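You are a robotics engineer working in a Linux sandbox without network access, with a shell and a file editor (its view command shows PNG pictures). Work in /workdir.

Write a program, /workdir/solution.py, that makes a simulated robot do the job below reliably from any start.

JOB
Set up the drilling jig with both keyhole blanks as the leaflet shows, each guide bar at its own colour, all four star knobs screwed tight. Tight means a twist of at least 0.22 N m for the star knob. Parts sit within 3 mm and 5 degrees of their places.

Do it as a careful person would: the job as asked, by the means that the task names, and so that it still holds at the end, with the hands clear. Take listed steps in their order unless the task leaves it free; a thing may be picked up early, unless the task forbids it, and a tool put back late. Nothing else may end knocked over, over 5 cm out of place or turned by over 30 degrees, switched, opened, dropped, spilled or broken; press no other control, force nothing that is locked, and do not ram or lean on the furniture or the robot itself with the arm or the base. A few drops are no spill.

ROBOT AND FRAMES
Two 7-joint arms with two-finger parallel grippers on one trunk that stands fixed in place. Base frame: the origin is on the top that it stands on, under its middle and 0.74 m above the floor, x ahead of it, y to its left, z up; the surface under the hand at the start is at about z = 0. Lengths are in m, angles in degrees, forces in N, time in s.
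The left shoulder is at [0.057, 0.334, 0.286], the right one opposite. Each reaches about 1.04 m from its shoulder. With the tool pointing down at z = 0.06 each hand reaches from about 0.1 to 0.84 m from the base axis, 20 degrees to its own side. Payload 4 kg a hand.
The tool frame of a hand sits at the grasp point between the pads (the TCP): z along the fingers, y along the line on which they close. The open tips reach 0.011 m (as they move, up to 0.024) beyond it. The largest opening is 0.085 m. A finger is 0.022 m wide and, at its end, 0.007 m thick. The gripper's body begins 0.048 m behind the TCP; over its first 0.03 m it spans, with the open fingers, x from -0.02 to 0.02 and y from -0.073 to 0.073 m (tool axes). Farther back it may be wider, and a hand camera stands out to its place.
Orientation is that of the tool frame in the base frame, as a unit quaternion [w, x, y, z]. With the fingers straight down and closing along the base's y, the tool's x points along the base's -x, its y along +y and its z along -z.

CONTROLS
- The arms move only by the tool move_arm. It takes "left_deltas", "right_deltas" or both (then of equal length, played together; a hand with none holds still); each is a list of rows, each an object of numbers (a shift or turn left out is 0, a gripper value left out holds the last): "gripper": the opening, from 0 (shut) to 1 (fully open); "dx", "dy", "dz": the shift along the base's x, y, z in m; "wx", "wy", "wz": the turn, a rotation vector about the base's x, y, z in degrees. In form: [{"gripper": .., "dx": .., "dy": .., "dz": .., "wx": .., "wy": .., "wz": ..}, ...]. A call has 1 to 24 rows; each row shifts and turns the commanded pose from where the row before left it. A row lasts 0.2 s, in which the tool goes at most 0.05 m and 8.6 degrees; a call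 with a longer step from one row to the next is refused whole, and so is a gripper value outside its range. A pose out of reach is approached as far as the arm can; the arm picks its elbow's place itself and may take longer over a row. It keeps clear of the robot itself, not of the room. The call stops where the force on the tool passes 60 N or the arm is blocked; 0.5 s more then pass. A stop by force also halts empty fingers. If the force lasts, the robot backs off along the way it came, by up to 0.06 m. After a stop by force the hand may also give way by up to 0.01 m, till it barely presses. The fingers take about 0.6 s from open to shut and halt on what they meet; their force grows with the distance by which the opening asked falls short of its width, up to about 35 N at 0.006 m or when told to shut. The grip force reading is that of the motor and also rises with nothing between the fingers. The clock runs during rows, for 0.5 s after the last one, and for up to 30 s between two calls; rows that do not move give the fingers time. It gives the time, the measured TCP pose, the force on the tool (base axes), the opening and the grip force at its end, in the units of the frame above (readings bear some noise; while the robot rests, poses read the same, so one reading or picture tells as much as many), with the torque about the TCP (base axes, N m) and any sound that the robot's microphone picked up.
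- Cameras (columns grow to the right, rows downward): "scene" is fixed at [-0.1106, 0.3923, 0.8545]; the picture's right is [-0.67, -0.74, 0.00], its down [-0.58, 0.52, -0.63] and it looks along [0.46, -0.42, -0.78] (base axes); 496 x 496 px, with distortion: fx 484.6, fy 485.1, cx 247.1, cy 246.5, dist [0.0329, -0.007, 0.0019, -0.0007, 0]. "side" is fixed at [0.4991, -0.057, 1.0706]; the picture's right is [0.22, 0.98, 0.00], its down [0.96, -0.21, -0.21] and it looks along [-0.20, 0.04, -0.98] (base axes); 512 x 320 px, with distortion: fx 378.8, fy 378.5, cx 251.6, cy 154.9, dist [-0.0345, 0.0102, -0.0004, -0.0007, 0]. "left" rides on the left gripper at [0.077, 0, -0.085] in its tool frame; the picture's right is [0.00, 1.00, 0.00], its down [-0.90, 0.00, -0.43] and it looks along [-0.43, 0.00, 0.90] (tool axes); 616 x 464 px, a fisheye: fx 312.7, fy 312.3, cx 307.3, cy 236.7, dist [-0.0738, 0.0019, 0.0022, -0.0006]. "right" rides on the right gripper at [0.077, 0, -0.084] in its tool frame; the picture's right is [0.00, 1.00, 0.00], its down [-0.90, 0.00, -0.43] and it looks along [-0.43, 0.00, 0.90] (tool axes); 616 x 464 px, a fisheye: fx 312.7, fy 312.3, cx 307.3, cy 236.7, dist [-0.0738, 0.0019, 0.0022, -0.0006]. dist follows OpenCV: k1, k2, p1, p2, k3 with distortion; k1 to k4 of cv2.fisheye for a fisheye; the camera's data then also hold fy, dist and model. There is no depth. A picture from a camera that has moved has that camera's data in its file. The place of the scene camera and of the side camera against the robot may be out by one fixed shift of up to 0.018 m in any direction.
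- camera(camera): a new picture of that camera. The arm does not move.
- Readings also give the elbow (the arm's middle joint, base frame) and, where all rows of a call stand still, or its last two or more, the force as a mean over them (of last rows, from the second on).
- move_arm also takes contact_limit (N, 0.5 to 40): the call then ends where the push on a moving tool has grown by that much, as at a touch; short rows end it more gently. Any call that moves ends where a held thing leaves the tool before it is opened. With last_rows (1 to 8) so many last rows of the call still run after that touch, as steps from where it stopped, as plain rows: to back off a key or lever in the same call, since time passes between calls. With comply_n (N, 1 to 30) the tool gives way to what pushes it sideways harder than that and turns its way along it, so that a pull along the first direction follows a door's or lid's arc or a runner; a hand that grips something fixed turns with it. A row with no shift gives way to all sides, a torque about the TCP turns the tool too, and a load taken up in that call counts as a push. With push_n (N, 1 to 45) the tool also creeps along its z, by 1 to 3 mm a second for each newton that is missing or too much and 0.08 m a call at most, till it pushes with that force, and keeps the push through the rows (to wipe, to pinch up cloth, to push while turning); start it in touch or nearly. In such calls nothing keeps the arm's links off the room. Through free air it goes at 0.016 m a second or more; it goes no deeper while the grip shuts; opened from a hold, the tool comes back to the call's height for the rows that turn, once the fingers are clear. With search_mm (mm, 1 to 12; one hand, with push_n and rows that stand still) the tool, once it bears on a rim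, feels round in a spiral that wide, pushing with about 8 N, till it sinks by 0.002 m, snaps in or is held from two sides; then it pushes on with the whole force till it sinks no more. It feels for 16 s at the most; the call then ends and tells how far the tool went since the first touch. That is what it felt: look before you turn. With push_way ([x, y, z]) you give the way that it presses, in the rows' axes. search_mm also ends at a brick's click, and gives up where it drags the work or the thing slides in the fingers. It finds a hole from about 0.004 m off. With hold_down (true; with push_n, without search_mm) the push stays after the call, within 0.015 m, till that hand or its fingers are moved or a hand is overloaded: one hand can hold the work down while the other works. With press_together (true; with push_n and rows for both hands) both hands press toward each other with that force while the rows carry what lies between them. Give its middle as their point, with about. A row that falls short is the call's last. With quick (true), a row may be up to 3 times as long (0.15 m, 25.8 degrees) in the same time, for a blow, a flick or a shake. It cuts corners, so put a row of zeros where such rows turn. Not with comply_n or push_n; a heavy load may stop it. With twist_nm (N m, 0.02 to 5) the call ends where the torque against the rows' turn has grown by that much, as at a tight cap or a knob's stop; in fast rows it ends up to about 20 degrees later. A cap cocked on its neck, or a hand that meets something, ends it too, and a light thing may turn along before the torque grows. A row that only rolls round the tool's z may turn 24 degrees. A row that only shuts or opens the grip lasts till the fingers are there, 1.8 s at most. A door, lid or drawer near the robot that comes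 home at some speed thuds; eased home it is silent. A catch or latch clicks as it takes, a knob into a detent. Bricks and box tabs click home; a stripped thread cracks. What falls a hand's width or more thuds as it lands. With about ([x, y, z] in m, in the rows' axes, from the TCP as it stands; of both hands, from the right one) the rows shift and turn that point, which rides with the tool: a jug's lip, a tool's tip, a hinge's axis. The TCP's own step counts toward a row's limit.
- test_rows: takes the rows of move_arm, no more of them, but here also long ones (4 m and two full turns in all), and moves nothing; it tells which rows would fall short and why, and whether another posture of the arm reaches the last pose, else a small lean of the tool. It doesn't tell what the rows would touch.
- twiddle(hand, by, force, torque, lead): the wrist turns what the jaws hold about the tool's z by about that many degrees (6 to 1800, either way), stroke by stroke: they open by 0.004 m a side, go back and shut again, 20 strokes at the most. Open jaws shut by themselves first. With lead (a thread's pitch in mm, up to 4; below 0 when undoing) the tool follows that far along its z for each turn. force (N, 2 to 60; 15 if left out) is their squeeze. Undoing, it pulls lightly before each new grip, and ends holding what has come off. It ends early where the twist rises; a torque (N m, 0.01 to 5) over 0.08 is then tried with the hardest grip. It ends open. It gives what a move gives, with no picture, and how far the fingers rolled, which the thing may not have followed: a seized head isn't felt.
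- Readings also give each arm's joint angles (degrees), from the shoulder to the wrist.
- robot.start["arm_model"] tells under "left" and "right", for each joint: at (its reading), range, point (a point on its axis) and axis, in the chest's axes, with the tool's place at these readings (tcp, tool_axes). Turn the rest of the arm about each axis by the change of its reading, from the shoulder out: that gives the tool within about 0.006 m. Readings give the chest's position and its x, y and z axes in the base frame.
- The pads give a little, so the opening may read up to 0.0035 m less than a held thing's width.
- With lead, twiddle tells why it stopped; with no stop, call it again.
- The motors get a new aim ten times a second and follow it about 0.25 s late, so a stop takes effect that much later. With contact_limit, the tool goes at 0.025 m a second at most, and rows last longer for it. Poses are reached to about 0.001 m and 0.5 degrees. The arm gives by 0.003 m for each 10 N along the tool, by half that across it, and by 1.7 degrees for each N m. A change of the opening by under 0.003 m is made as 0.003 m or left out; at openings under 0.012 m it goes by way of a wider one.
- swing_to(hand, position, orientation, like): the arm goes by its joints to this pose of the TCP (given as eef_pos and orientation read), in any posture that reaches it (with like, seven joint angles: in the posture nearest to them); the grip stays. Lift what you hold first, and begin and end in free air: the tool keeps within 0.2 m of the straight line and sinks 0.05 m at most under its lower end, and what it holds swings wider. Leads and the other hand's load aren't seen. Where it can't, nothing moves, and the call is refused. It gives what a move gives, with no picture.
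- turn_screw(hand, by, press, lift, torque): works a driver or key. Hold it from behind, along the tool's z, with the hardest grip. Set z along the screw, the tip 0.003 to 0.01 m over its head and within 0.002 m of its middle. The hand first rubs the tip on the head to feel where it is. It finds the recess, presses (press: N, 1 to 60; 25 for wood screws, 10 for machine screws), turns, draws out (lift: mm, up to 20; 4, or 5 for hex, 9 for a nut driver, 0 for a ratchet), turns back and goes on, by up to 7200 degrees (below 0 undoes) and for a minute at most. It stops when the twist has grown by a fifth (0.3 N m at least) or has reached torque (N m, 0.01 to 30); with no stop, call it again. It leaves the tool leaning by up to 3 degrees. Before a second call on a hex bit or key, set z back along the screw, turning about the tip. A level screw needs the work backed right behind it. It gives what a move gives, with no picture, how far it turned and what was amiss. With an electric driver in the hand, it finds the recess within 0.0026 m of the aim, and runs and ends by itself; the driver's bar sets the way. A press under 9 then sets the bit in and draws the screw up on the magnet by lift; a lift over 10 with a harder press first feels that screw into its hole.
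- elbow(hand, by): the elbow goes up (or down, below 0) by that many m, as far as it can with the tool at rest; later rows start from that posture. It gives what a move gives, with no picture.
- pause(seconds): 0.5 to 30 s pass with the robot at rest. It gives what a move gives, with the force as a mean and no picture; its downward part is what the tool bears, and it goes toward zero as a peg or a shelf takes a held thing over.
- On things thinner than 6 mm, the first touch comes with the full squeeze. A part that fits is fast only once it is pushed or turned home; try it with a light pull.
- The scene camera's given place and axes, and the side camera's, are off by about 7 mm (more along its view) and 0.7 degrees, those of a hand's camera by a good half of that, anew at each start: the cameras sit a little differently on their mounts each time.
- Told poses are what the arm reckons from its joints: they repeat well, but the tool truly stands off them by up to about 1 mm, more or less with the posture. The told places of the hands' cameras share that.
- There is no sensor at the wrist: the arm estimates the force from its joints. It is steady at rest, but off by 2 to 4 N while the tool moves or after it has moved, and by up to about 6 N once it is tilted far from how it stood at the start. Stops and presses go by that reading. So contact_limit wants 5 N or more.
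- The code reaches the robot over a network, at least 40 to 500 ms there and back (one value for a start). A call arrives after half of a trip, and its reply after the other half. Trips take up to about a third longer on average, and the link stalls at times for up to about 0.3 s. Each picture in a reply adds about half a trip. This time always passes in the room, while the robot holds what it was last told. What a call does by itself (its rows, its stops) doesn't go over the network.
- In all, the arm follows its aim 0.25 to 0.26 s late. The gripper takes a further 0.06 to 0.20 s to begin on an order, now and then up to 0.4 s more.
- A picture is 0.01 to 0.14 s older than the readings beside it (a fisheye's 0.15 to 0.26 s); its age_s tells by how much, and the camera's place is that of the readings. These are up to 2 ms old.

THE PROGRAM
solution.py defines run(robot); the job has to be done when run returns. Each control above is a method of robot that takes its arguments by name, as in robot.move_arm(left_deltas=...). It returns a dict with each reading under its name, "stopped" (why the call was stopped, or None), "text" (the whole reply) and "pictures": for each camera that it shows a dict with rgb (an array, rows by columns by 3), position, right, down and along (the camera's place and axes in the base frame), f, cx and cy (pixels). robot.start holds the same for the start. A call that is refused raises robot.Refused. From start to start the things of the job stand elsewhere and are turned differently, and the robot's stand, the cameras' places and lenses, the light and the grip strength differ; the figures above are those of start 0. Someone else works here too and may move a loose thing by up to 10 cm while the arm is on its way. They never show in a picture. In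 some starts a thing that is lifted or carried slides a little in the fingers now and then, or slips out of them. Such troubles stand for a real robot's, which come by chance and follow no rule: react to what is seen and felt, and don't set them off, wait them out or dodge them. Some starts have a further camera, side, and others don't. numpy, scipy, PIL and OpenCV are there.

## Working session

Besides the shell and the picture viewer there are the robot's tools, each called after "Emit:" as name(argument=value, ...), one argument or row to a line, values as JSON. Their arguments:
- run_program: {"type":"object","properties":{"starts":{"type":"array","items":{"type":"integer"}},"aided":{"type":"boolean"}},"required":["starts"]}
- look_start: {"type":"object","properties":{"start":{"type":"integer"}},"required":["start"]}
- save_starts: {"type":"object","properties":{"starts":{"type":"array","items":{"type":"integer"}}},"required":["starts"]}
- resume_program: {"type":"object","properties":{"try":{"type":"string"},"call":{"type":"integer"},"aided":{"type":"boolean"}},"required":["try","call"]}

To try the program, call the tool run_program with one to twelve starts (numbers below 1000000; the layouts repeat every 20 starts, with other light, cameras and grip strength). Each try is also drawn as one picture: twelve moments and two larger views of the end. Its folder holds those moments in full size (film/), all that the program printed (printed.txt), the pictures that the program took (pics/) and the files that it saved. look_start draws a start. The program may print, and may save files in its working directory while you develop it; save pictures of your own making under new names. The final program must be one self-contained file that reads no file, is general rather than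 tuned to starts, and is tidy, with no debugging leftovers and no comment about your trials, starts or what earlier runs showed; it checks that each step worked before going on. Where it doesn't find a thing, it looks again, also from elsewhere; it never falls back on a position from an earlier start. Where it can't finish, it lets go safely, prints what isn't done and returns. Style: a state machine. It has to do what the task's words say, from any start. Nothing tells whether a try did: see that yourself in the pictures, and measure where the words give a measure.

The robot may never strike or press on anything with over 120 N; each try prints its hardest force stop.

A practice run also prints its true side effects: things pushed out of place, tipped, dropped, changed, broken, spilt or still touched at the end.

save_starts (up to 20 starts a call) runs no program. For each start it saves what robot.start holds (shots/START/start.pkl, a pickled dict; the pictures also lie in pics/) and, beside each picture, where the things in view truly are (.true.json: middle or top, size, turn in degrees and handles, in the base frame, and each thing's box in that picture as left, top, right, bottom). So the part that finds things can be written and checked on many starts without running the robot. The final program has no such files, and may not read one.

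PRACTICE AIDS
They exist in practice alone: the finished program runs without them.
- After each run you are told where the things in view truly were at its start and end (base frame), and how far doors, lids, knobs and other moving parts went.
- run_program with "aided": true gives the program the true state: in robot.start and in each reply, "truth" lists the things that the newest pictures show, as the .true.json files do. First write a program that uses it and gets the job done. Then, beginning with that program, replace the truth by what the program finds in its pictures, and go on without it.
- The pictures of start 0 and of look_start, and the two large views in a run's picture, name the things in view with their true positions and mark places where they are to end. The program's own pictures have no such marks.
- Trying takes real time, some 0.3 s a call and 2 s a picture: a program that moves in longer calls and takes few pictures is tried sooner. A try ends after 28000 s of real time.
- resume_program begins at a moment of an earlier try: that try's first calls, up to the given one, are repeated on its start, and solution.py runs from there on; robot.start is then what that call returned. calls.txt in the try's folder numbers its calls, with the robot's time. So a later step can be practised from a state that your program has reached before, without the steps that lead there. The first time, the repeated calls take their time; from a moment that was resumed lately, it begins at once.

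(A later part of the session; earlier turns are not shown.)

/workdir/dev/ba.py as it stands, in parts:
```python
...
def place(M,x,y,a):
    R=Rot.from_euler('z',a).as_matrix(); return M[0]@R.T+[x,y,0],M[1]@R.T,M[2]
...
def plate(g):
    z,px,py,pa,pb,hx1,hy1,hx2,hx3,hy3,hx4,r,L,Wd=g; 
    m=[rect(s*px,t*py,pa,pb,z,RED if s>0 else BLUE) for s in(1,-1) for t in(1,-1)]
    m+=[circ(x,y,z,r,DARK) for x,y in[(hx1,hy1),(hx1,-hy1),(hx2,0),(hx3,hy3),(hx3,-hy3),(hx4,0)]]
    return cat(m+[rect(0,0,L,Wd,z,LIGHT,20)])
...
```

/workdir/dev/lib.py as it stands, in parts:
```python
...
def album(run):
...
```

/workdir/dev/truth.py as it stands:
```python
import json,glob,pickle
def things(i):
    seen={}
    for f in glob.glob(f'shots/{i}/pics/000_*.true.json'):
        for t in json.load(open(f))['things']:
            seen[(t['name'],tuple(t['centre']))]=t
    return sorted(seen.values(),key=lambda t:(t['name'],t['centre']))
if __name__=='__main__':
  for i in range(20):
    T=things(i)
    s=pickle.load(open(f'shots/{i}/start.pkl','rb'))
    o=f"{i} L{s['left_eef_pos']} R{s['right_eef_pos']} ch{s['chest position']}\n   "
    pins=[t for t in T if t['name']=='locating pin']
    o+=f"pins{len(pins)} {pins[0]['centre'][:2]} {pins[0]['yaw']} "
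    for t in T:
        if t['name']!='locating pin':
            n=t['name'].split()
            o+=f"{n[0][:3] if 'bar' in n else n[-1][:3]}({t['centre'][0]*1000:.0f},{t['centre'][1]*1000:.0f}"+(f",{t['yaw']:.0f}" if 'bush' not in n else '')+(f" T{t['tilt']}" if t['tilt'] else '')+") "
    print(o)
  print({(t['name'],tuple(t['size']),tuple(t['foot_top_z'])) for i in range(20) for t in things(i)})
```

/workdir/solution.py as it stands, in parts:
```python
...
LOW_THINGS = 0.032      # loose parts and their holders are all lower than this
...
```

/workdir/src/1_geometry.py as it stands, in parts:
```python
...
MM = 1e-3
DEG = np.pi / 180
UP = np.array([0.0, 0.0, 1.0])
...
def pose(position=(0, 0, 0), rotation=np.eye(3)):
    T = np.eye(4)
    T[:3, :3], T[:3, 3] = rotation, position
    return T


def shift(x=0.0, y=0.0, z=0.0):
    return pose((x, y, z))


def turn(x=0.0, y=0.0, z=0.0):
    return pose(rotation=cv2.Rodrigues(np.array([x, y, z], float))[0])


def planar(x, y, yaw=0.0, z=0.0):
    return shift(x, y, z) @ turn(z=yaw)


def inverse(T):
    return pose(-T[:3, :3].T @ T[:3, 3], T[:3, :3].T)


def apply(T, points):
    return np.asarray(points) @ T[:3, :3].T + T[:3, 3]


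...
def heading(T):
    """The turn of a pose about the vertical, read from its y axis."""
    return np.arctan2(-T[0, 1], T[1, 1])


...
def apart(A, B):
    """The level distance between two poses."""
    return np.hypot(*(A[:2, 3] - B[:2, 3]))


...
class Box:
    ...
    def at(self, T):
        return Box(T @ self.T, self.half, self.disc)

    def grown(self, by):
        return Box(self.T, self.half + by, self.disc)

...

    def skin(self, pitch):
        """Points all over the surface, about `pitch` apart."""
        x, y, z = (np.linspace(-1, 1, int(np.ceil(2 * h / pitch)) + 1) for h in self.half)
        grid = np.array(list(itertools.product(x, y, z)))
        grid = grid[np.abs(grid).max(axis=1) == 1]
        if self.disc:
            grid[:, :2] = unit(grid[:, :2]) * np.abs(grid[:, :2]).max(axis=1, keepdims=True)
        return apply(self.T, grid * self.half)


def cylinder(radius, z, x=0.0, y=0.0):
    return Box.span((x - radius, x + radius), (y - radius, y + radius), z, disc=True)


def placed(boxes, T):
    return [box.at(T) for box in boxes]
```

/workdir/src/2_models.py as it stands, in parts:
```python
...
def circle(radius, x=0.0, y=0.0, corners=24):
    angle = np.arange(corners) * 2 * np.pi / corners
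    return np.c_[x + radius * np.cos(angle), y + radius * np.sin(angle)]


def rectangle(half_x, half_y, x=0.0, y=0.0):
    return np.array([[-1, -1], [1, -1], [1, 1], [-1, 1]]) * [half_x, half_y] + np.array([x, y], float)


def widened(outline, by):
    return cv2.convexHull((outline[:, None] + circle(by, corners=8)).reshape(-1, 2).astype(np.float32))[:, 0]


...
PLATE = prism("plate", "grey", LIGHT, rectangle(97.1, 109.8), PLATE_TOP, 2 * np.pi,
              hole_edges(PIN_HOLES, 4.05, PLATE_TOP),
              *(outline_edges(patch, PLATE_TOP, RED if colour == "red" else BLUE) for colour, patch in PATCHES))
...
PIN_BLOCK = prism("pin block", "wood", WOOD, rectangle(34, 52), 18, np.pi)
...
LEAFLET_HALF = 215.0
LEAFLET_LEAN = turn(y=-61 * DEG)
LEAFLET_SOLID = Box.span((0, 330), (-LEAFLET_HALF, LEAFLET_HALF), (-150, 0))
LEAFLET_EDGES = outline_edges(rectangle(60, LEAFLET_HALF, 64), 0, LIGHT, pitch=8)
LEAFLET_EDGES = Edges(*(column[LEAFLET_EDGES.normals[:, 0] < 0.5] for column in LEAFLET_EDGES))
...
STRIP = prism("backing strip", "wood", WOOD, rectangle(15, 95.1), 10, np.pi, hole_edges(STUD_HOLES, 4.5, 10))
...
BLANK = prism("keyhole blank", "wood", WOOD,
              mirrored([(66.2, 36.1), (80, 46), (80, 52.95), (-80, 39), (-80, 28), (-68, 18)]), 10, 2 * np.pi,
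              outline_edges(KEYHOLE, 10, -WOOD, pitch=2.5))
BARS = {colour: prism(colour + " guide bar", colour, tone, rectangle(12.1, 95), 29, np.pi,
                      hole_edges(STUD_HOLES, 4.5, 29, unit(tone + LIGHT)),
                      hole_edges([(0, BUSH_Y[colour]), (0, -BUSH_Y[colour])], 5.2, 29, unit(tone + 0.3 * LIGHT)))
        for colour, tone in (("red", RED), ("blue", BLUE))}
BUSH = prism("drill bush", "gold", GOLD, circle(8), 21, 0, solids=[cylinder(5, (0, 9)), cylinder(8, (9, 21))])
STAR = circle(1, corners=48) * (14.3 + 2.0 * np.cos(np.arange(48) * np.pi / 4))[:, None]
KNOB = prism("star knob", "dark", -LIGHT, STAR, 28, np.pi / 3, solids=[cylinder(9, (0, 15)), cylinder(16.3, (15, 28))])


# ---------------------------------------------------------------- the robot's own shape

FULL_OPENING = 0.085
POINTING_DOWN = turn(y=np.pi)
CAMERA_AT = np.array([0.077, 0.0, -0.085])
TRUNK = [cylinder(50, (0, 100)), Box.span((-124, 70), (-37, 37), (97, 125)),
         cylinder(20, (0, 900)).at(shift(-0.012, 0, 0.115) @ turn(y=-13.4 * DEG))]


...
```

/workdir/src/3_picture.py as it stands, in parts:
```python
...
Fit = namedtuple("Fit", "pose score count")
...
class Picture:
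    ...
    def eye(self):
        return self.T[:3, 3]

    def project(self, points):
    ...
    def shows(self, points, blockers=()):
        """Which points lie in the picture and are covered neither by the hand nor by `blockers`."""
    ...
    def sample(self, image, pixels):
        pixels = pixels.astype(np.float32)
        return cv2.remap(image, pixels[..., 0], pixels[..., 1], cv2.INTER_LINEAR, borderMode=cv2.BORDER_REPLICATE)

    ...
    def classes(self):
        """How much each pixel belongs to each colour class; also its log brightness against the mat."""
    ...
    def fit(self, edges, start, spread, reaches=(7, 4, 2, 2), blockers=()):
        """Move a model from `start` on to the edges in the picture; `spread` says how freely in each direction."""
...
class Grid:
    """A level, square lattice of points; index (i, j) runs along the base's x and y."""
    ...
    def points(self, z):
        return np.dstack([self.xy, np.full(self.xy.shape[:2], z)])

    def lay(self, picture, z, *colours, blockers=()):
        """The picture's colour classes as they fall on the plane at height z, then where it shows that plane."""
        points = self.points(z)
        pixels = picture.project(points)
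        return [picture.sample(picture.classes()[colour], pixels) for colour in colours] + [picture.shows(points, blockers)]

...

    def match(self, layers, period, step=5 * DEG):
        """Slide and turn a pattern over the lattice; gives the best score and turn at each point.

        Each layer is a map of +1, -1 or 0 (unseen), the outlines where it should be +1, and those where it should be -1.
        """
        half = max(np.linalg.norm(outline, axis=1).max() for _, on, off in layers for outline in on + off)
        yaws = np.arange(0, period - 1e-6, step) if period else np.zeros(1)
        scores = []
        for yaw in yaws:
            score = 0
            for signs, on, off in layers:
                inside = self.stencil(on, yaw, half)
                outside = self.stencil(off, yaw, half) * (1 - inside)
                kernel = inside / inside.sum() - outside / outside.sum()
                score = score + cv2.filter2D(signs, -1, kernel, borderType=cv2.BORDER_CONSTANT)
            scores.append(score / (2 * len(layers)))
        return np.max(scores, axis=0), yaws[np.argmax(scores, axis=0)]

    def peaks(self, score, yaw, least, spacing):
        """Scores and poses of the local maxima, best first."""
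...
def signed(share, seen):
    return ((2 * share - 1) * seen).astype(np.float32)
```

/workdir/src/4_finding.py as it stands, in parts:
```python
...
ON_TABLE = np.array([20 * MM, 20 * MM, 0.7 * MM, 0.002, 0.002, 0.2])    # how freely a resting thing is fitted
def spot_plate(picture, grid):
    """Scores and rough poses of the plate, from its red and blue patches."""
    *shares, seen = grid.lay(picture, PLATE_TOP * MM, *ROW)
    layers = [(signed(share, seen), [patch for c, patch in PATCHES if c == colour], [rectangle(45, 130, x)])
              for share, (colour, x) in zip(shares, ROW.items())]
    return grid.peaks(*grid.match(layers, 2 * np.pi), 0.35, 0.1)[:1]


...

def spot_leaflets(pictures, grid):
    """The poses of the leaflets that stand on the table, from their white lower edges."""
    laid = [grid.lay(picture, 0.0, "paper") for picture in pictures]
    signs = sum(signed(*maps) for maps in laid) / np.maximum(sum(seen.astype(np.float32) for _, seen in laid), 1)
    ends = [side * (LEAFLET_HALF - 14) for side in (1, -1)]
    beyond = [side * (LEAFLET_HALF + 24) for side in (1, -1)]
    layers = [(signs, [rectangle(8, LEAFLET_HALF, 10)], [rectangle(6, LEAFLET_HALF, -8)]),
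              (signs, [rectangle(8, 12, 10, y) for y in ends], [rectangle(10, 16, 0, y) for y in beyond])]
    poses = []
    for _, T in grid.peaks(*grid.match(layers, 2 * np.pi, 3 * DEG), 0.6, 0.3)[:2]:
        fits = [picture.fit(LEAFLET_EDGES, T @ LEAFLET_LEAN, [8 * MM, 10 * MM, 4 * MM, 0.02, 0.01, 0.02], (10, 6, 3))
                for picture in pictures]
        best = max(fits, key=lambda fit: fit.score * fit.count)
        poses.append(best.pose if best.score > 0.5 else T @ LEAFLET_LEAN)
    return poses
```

```bash
cd /workdir && python3 - <<'EOF'
s=open('src/4_finding.py').read()
a=s.index('def spot_leaflets')
s=s[:a]+'''def spot_leaflets(pictures, plate):
    """The poses of the leaflets that stand along the wall, from their white lower edges."""
    grid = Grid(plate[:2, 3], 1.0, 4 * MM)
    laid = [grid.lay(picture, 0.0, "paper") for picture in pictures]
    signs = sum(signed(*maps) for maps in laid) / np.maximum(sum(seen.astype(np.float32) for _, seen in laid), 1)
    ends = [side * (LEAFLET_HALF - 14) for side in (1, -1)]
    beyond = [side * (LEAFLET_HALF + 24) for side in (1, -1)]
    layers = [(signs, [rectangle(8, LEAFLET_HALF, 10)], [rectangle(6, LEAFLET_HALF, -8)]),
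              (signs, [rectangle(8, 12, 10, y) for y in ends], [rectangle(10, 16, 0, y) for y in beyond])]
    poses = []
    for _, T in grid.peaks(*grid.match(layers, heading(plate) + np.arange(-30, 31, 3) * DEG), 0.5, 0.3):
        fits = [picture.fit(LEAFLET_EDGES, T @ LEAFLET_LEAN, [8 * MM, 10 * MM, 4 * MM, 0.02, 0.01, 0.02], (10, 6, 3))
                for picture in pictures]
        best = max(fits, key=lambda fit: fit.score * fit.count)
        if 0.12 < (inverse(plate) @ T)[0, 3] < 0.4:
            poses.append(best.pose if best.score > 0.5 else T @ LEAFLET_LEAN)
    return poses[:2]


def spot(kind, picture, grid, level, blockers, least):
    """Scores and rough poses of the things of a kind that stand at this level."""
    share, seen = grid.lay(picture, level + kind.height, kind.colour, blockers=blockers)
    outline = circle(14) if kind is KNOB else kind.outline
    layers = [(signed(share, seen), [outline], [widened(outline, 7)])]
    yaws = np.zeros(1) if kind in (BUSH, KNOB) else np.arange(0, kind.period - 1e-6, 4 * DEG)
    spacing = 0.9 * np.ptp(outline, axis=0).min() * MM
    return [(score, shift(z=level) @ T) for score, T in grid.peaks(*grid.match(layers, yaws), least, spacing)]


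def silhouette_fit(kind, picture, place, rest, blockers):
    """Slide and turn a small round part, in one of its resting poses, until its outline covers its colour best."""
    half = int(0.04 * picture.focal[0] / np.linalg.norm(place - picture.eye))
    corner = picture.project(place + 0.01 * UP) - half
    pixels = corner + np.stack(np.meshgrid(*[np.arange(0, 2 * half, 0.5)] * 2), axis=-1)
    share = picture.sample(picture.classes()[kind.colour], pixels)
    rims = [box.rims() for box in kind.solids]

    def cover(T):
        mask = np.zeros(share.shape, np.uint8)
        for rim in rims:
            hull = cv2.convexHull(np.round((picture.project(apply(T, rim)) - corner) * 32).astype(np.int32))
            cv2.fillConvexPoly(mask, hull, 1, shift=4)
        return mask

    def gain(step):
        return (2 * share - 1)[cover(planar(*step, z=place[2]) @ rest) > 0].sum()

    lying = abs(rest[2, 2]) < 0.5
    best = max((np.r_[place[:2], yaw] for yaw in np.arange(0, 360, 20 if lying else 360) * DEG), key=gain)
    for size in (3, 1.5, 0.7, 0.3):
        moves = [sign * size * np.array(move) for sign in (1, -1) for move in [(MM, 0, 0), (0, MM, 0), (0, 0, 4 * DEG)][:2 + lying]]
        for _ in range(6):
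            better = max([best] + [best + move for move in moves], key=gain)
            if better is best:
                break
            best = better
    T = planar(*best, z=place[2]) @ rest
    mask = cover(T)
    near = cv2.dilate(mask, np.ones((half // 4 * 2 + 1,) * 2, np.uint8))
    return Fit(T, float(share[mask > 0].sum() / (mask.sum() + share[near > mask].sum())), int(mask.sum()))


def refine(kind, picture, T, blockers=(), freedom=ON_TABLE):
    """The best fit of an upright thing's edges near a rough pose."""
    reach = np.clip(0.004 * picture.focal[0] / np.linalg.norm(T[:3, 3] - picture.eye), 4, 9)
    starts = {KNOB: np.arange(0, 60, 15) * DEG, BLANK: (0, np.pi)}.get(kind, (0,))
    if not kind.period:
        freedom = np.r_[freedom[:5], 1e-4]
    return max((picture.fit(kind.edges, T @ turn(z=yaw), freedom, (round(reach), 4, 2, 2), blockers) for yaw in starts),
               key=lambda fit: fit.score)


class Clutter:
    """The low things that stand round a place, as one picture from above shows them."""

    # Colour class: two heights between which such things have upright sides, and their top.
    LAYERS = {"wood": (1, 10, 19), "red": (20, 29, 29), "blue": (20, 29, 29), "gold": (8, 15, 21)}

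    def __init__(self, picture, centre, known):
        self.grid = Grid(centre, 0.2, 1.25 * MM)
        known = [box.grown(MM) for box in known]
        layers = [(~picture.shows(self.grid.points(0.01)), LOW_THINGS)]
        for colour, (low, high, top) in self.LAYERS.items():
            laid = [self.grid.lay(picture, z * MM, colour, blockers=known) for z in (low, high)]
            taken = np.all([(share > 0.5) & seen for share, seen in laid], axis=0)
            layers.append((ndimage.binary_opening(taken, np.ones((3, 3))), top * MM))
        self.layers = [((ndimage.distance_transform_edt(~np.pad(taken, 1, constant_values=True)) - 0.5) * self.grid.pitch, top)
                       for taken, top in layers]

    def distances(self, points):
        """The least distance from the points to each sort of thing."""
        index = ((points[:, :2] - self.grid.corner) / self.grid.pitch + 1).T
        return [np.hypot(np.maximum(ndimage.map_coordinates(gaps, index, order=1, mode="nearest"), 0),
                         np.maximum(points[:, 2] - top, 0)).min() for gaps, top in self.layers]
'''
s=s.replace("grid.match(layers, 2 * np.pi), 0.35","grid.match(layers, np.arange(0, 360, 5) * DEG), 0.35")
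open('src/4_finding.py','w').write(s)
def sub(f,a,b,n=1):
    s=open(f).read(); assert a in s,(f,a); open(f,'w').write(s.replace(a,b,n))
sub('src/3_picture.py','def match(self, layers, period, step=5 * DEG):','def match(self, layers, yaws):')
sub('src/3_picture.py','''        yaws = np.arange(0, period - 1e-6, step) if period else np.zeros(1)
''','')
sub('src/1_geometry.py','''    def skin(self, pitch):''','''    def rims(self):
        """Points round both ends of a cylinder."""
        angle = np.arange(48) * np.pi / 12
        return apply(self.T, np.c_[np.cos(angle), np.sin(angle), np.repeat([-1, 1], 24)] * self.half)

    def skin(self, pitch):''')
sub('src/2_models.py','''solids=[cylinder(9, (0, 15)), cylinder(16.3, (15, 28))])
''','''solids=[cylinder(9, (0, 15)), cylinder(16.3, (15, 28))])


def resting(kind, radius, middle):
    """How a small part can rest on a level surface: upright, on its side, or upside down."""
    return [np.eye(4), shift(z=radius * MM) @ turn(y=np.pi / 2) @ shift(z=-middle * MM),
            shift(z=kind.height) @ turn(y=np.pi)]


RESTS = {BUSH: resting(BUSH, 8, 15), KNOB: resting(KNOB, 14.3, 21.5)}
''')
EOF
cat > dev/t7.py <<'EOF'
import sys;sys.path.insert(0,'dev')
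from lib import *
for r in sys.argv[1:]:
    i=int(r.split('start')[1])%20; pl,al=album(r); t0=time.time()
    leaf=spot_leaflets(al,pl); print(r,[np.round((inverse(pl)@T)[:2,3],3) for T in leaf])
    bl=TRUNK+[cylinder(52,(0,350)).at(shift(.06,y)) for y in (.33,-.33)]+[LEAFLET_SOLID.at(T) for T in leaf]+placed(PLATE.solids,pl)
    for kind,level in [(PIN_BLOCK,0),(STRIP,0),(BLANK,.018),(BARS['red'],0),(BARS['blue'],0),(BUSH,0),(KNOB,0)]:
        L=[]
        for p in al:
            for s,T in spot(kind,p,Grid(p.eye,0.3,2.5*MM),level,bl,0.45):
                for l in L:
                    if apart(l[1],T)<0.02: l[0].append(round(s,2)); break
                else: L.append([[round(s,2)],T])
        tr=[t['centre'] for t in truth.things(i) if t['name']==kind.name]
        L.sort(key=lambda l:-sum(np.array(l[0])-0.4))
        print(' ',kind.name,'; '.join(f"{l[1][0,3]*1e3:.0f},{l[1][1,3]*1e3:.0f} n{len(l[0])} {max(l[0])}"+('*' if any(np.hypot(c[0]-l[1][0,3],c[1]-l[1][1,3])<.02 for c in tr) else '') for l in L[:9]))
    print(time.time()-t0)
EOF
python3 dev/t7.py 008_start0 009_start1 009_start3 009_start5 009_start6
```

```text
008_start0 [array([ 0.23, -0.01]), array([ 0.218, -0.715])]
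  pin block 471,57 n6 0.84; 471,-80 n7 0.61; 476,78 n3 0.9; 256,192 n5 0.56; 336,190 n6 0.56; 272,171 n3 0.5; 269,308 n1 0.57; 480,-101 n1 0.57; 349,301 n1 0.52
  backing strip 211,-238 n8 0.86*; 271,-260 n5 0.85*; 308,157 n8 0.51; 272,-214 n2 0.59; 340,-556 n1 0.57; 340,-584 n1 0.57; 285,-584 n1 0.55; 285,-556 n1 0.54; 227,-556 n1 0.51
  keyhole blank 298,180 n7 0.86*; 299,308 n1 0.87*; 461,87 n4 0.53; 461,-108 n2 0.49; 462,63 n1 0.53; 480,49 n1 0.51; 252,-209 n1 0.46; 232,-291 n1 0.46
  red guide bar 388,-240 n4 0.85*
  blue guide bar 341,-235 n4 0.86*
  drill bush 303,-208 n7 0.71*; 433,-300 n3 0.59*; 409,301 n2 0.61*; 397,-641 n1 0.57; 557,-276 n1 0.54*; 397,-579 n1 0.53
  star knob 474,-180 n5 0.76; 443,192 n5 0.74; 417,113 n7 0.6; 457,-426 n2 0.63
19.579126119613647
009_start1 [array([ 0.239, -0.027]), array([0.241, 0.705])]
  pin block 428,122 n9 0.84; 425,-28 n7 0.66; 205,239 n9 0.56; 216,355 n4 0.58; 285,237 n5 0.56; 296,350 n4 0.55; 214,-708 n1 0.51
  backing strip 165,-188 n7 0.79*; 225,-221 n4 0.8*; 253,204 n9 0.53; 223,-188 n2 0.64; 177,-503 n2 0.64; 177,-533 n2 0.63; 232,-505 n2 0.6; 168,-139 n2 0.55; 232,-533 n2 0.58
  keyhole blank 248,229 n10 0.85*; 250,344 n5 0.86*; 408,137 n4 0.55; 413,116 n3 0.54; 405,-51 n2 0.51; 247,-698 n1 0.56; 419,-25 n1 0.45; 206,-223 n1 0.45; 241,-450 n1 0.45
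  red guide bar 347,-220 n2 0.89*; 340,-196 n2 0.63*
  blue guide bar 290,-198 n4 0.84*; 285,-168 n3 0.8*; 297,-233 n2 0.66; 278,-118 n3 0.58
  drill bush 370,79 n9 0.79*; 378,129 n10 0.77*; 130,-3 n9 0.66*; 410,312 n5 0.58*; 352,-533 n2 0.57; 352,-598 n2 0.51; 352,-468 n1 0.46
  star knob 383,236 n5 0.8; 404,-83 n4 0.73; 408,-156 n5 0.62; 454,413 n2 0.79; 230,289 n4 0.51; 263,289 n3 0.48; 186,290 n1 0.49; 314,-136 n1 0.49
19.630555152893066
009_start3 [array([0.244, 0.013])]
  pin block 476,175 n8 0.85; 473,25 n7 0.63; 255,291 n4 0.56; 262,405 n3 0.57; 337,284 n3 0.57; 328,420 n2 0.54; 342,400 n2 0.52; 272,269 n1 0.46
  backing strip 232,-166 n5 0.9*; 237,-129 n4 0.66; 152,-169 n2 0.9*; 298,255 n7 0.51; 296,442 n4 0.47; 160,-134 n1 0.65
  keyhole blank 300,274 n7 0.87*; 301,407 n4 0.84*; 471,157 n5 0.54; 463,-9 n2 0.51; 463,185 n1 0.47
  red guide bar 395,-149 n4 0.79*
  blue guide bar 338,-125 n4 0.71; 335,-151 n2 0.75*; 338,-172 n1 0.58; 340,-89 n1 0.47; 338,-215 n1 0.46
  drill bush 436,112 n9 0.72*; 435,-129 n5 0.66*; 435,-52 n5 0.63*; 498,-144 n3 0.55*; 397,-416 n1 0.59; 397,-478 n1 0.51
  star knob 417,314 n5 0.77; 511,-93 n4 0.75; 482,398 n2 0.83; 596,-240 n1 0.84
19.382143259048462
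009_start5 [array([ 0.236, -0.001])]
  pin block 478,175 n8 0.92; 252,290 n6 0.56; 475,30 n4 0.61; 345,285 n5 0.58; 268,405 n3 0.57; 345,400 n3 0.54; 475,7 n2 0.57; 288,421 n1 0.52; 318,267 n1 0.51
  backing strip 287,-148 n6 0.89*; 298,252 n8 0.51; 158,-181 n1 0.88*; 287,-115 n3 0.65; 208,-204 n2 0.65; 298,441 n4 0.48; 287,-88 n2 0.53; 283,-60 n1 0.45
  keyhole blank 300,280 n8 0.87*; 299,394 n5 0.87*; 463,162 n3 0.54; 465,182 n3 0.54; 465,2 n2 0.52
  red guide bar 396,-144 n4 0.85*
  blue guide bar 344,-151 n3 0.78*; 338,-171 n1 0.69*; 338,-212 n1 0.57; 350,-110 n1 0.52
  drill bush 423,192 n10 0.75*; 437,342 n4 0.62*; 439,-181 n4 0.61*; 147,-5 n3 0.6*
  star knob 450,300 n6 0.83; 461,-91 n6 0.69; 542,360 n2 0.79; 573,-225 n1 0.81; 313,340 n1 0.46
18.63979697227478
009_start6 [array([ 0.233, -0.036]), array([ 0.217, -0.6  ])]
  pin block 384,72 n4 0.78; 276,-43 n4 0.61; 369,244 n2 0.52; 463,327 n1 0.46; 348,239 n1 0.46
  backing strip -10,102 n1 0.69*; -210,-261 n2 0.56; -190,-241 n2 0.56; -153,-279 n2 0.58; -230,-201 n2 0.52; -250,-221 n1 0.53; -42,199 n1 0.51*; -12,209 n1 0.49; -172,-300 n1 0.49
  keyhole blank 374,57 n4 0.56; 336,262 n2 0.63*; 430,334 n1 0.49
  red guide bar 111,-108 n4 0.87*; 141,-86 n1 0.45
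  blue guide bar 63,-83 n3 0.83*; 80,-63 n1 0.62; 98,-52 n1 0.5
  drill bush 350,22 n3 0.82*; 381,159 n4 0.68*; 490,119 n3 0.6*; 179,-158 n1 0.62*; -128,-339 n1 0.47
  star knob 214,-118 n4 0.76; 445,187 n3 0.78; 135,-275 n1 0.67
8.314013957977295
```

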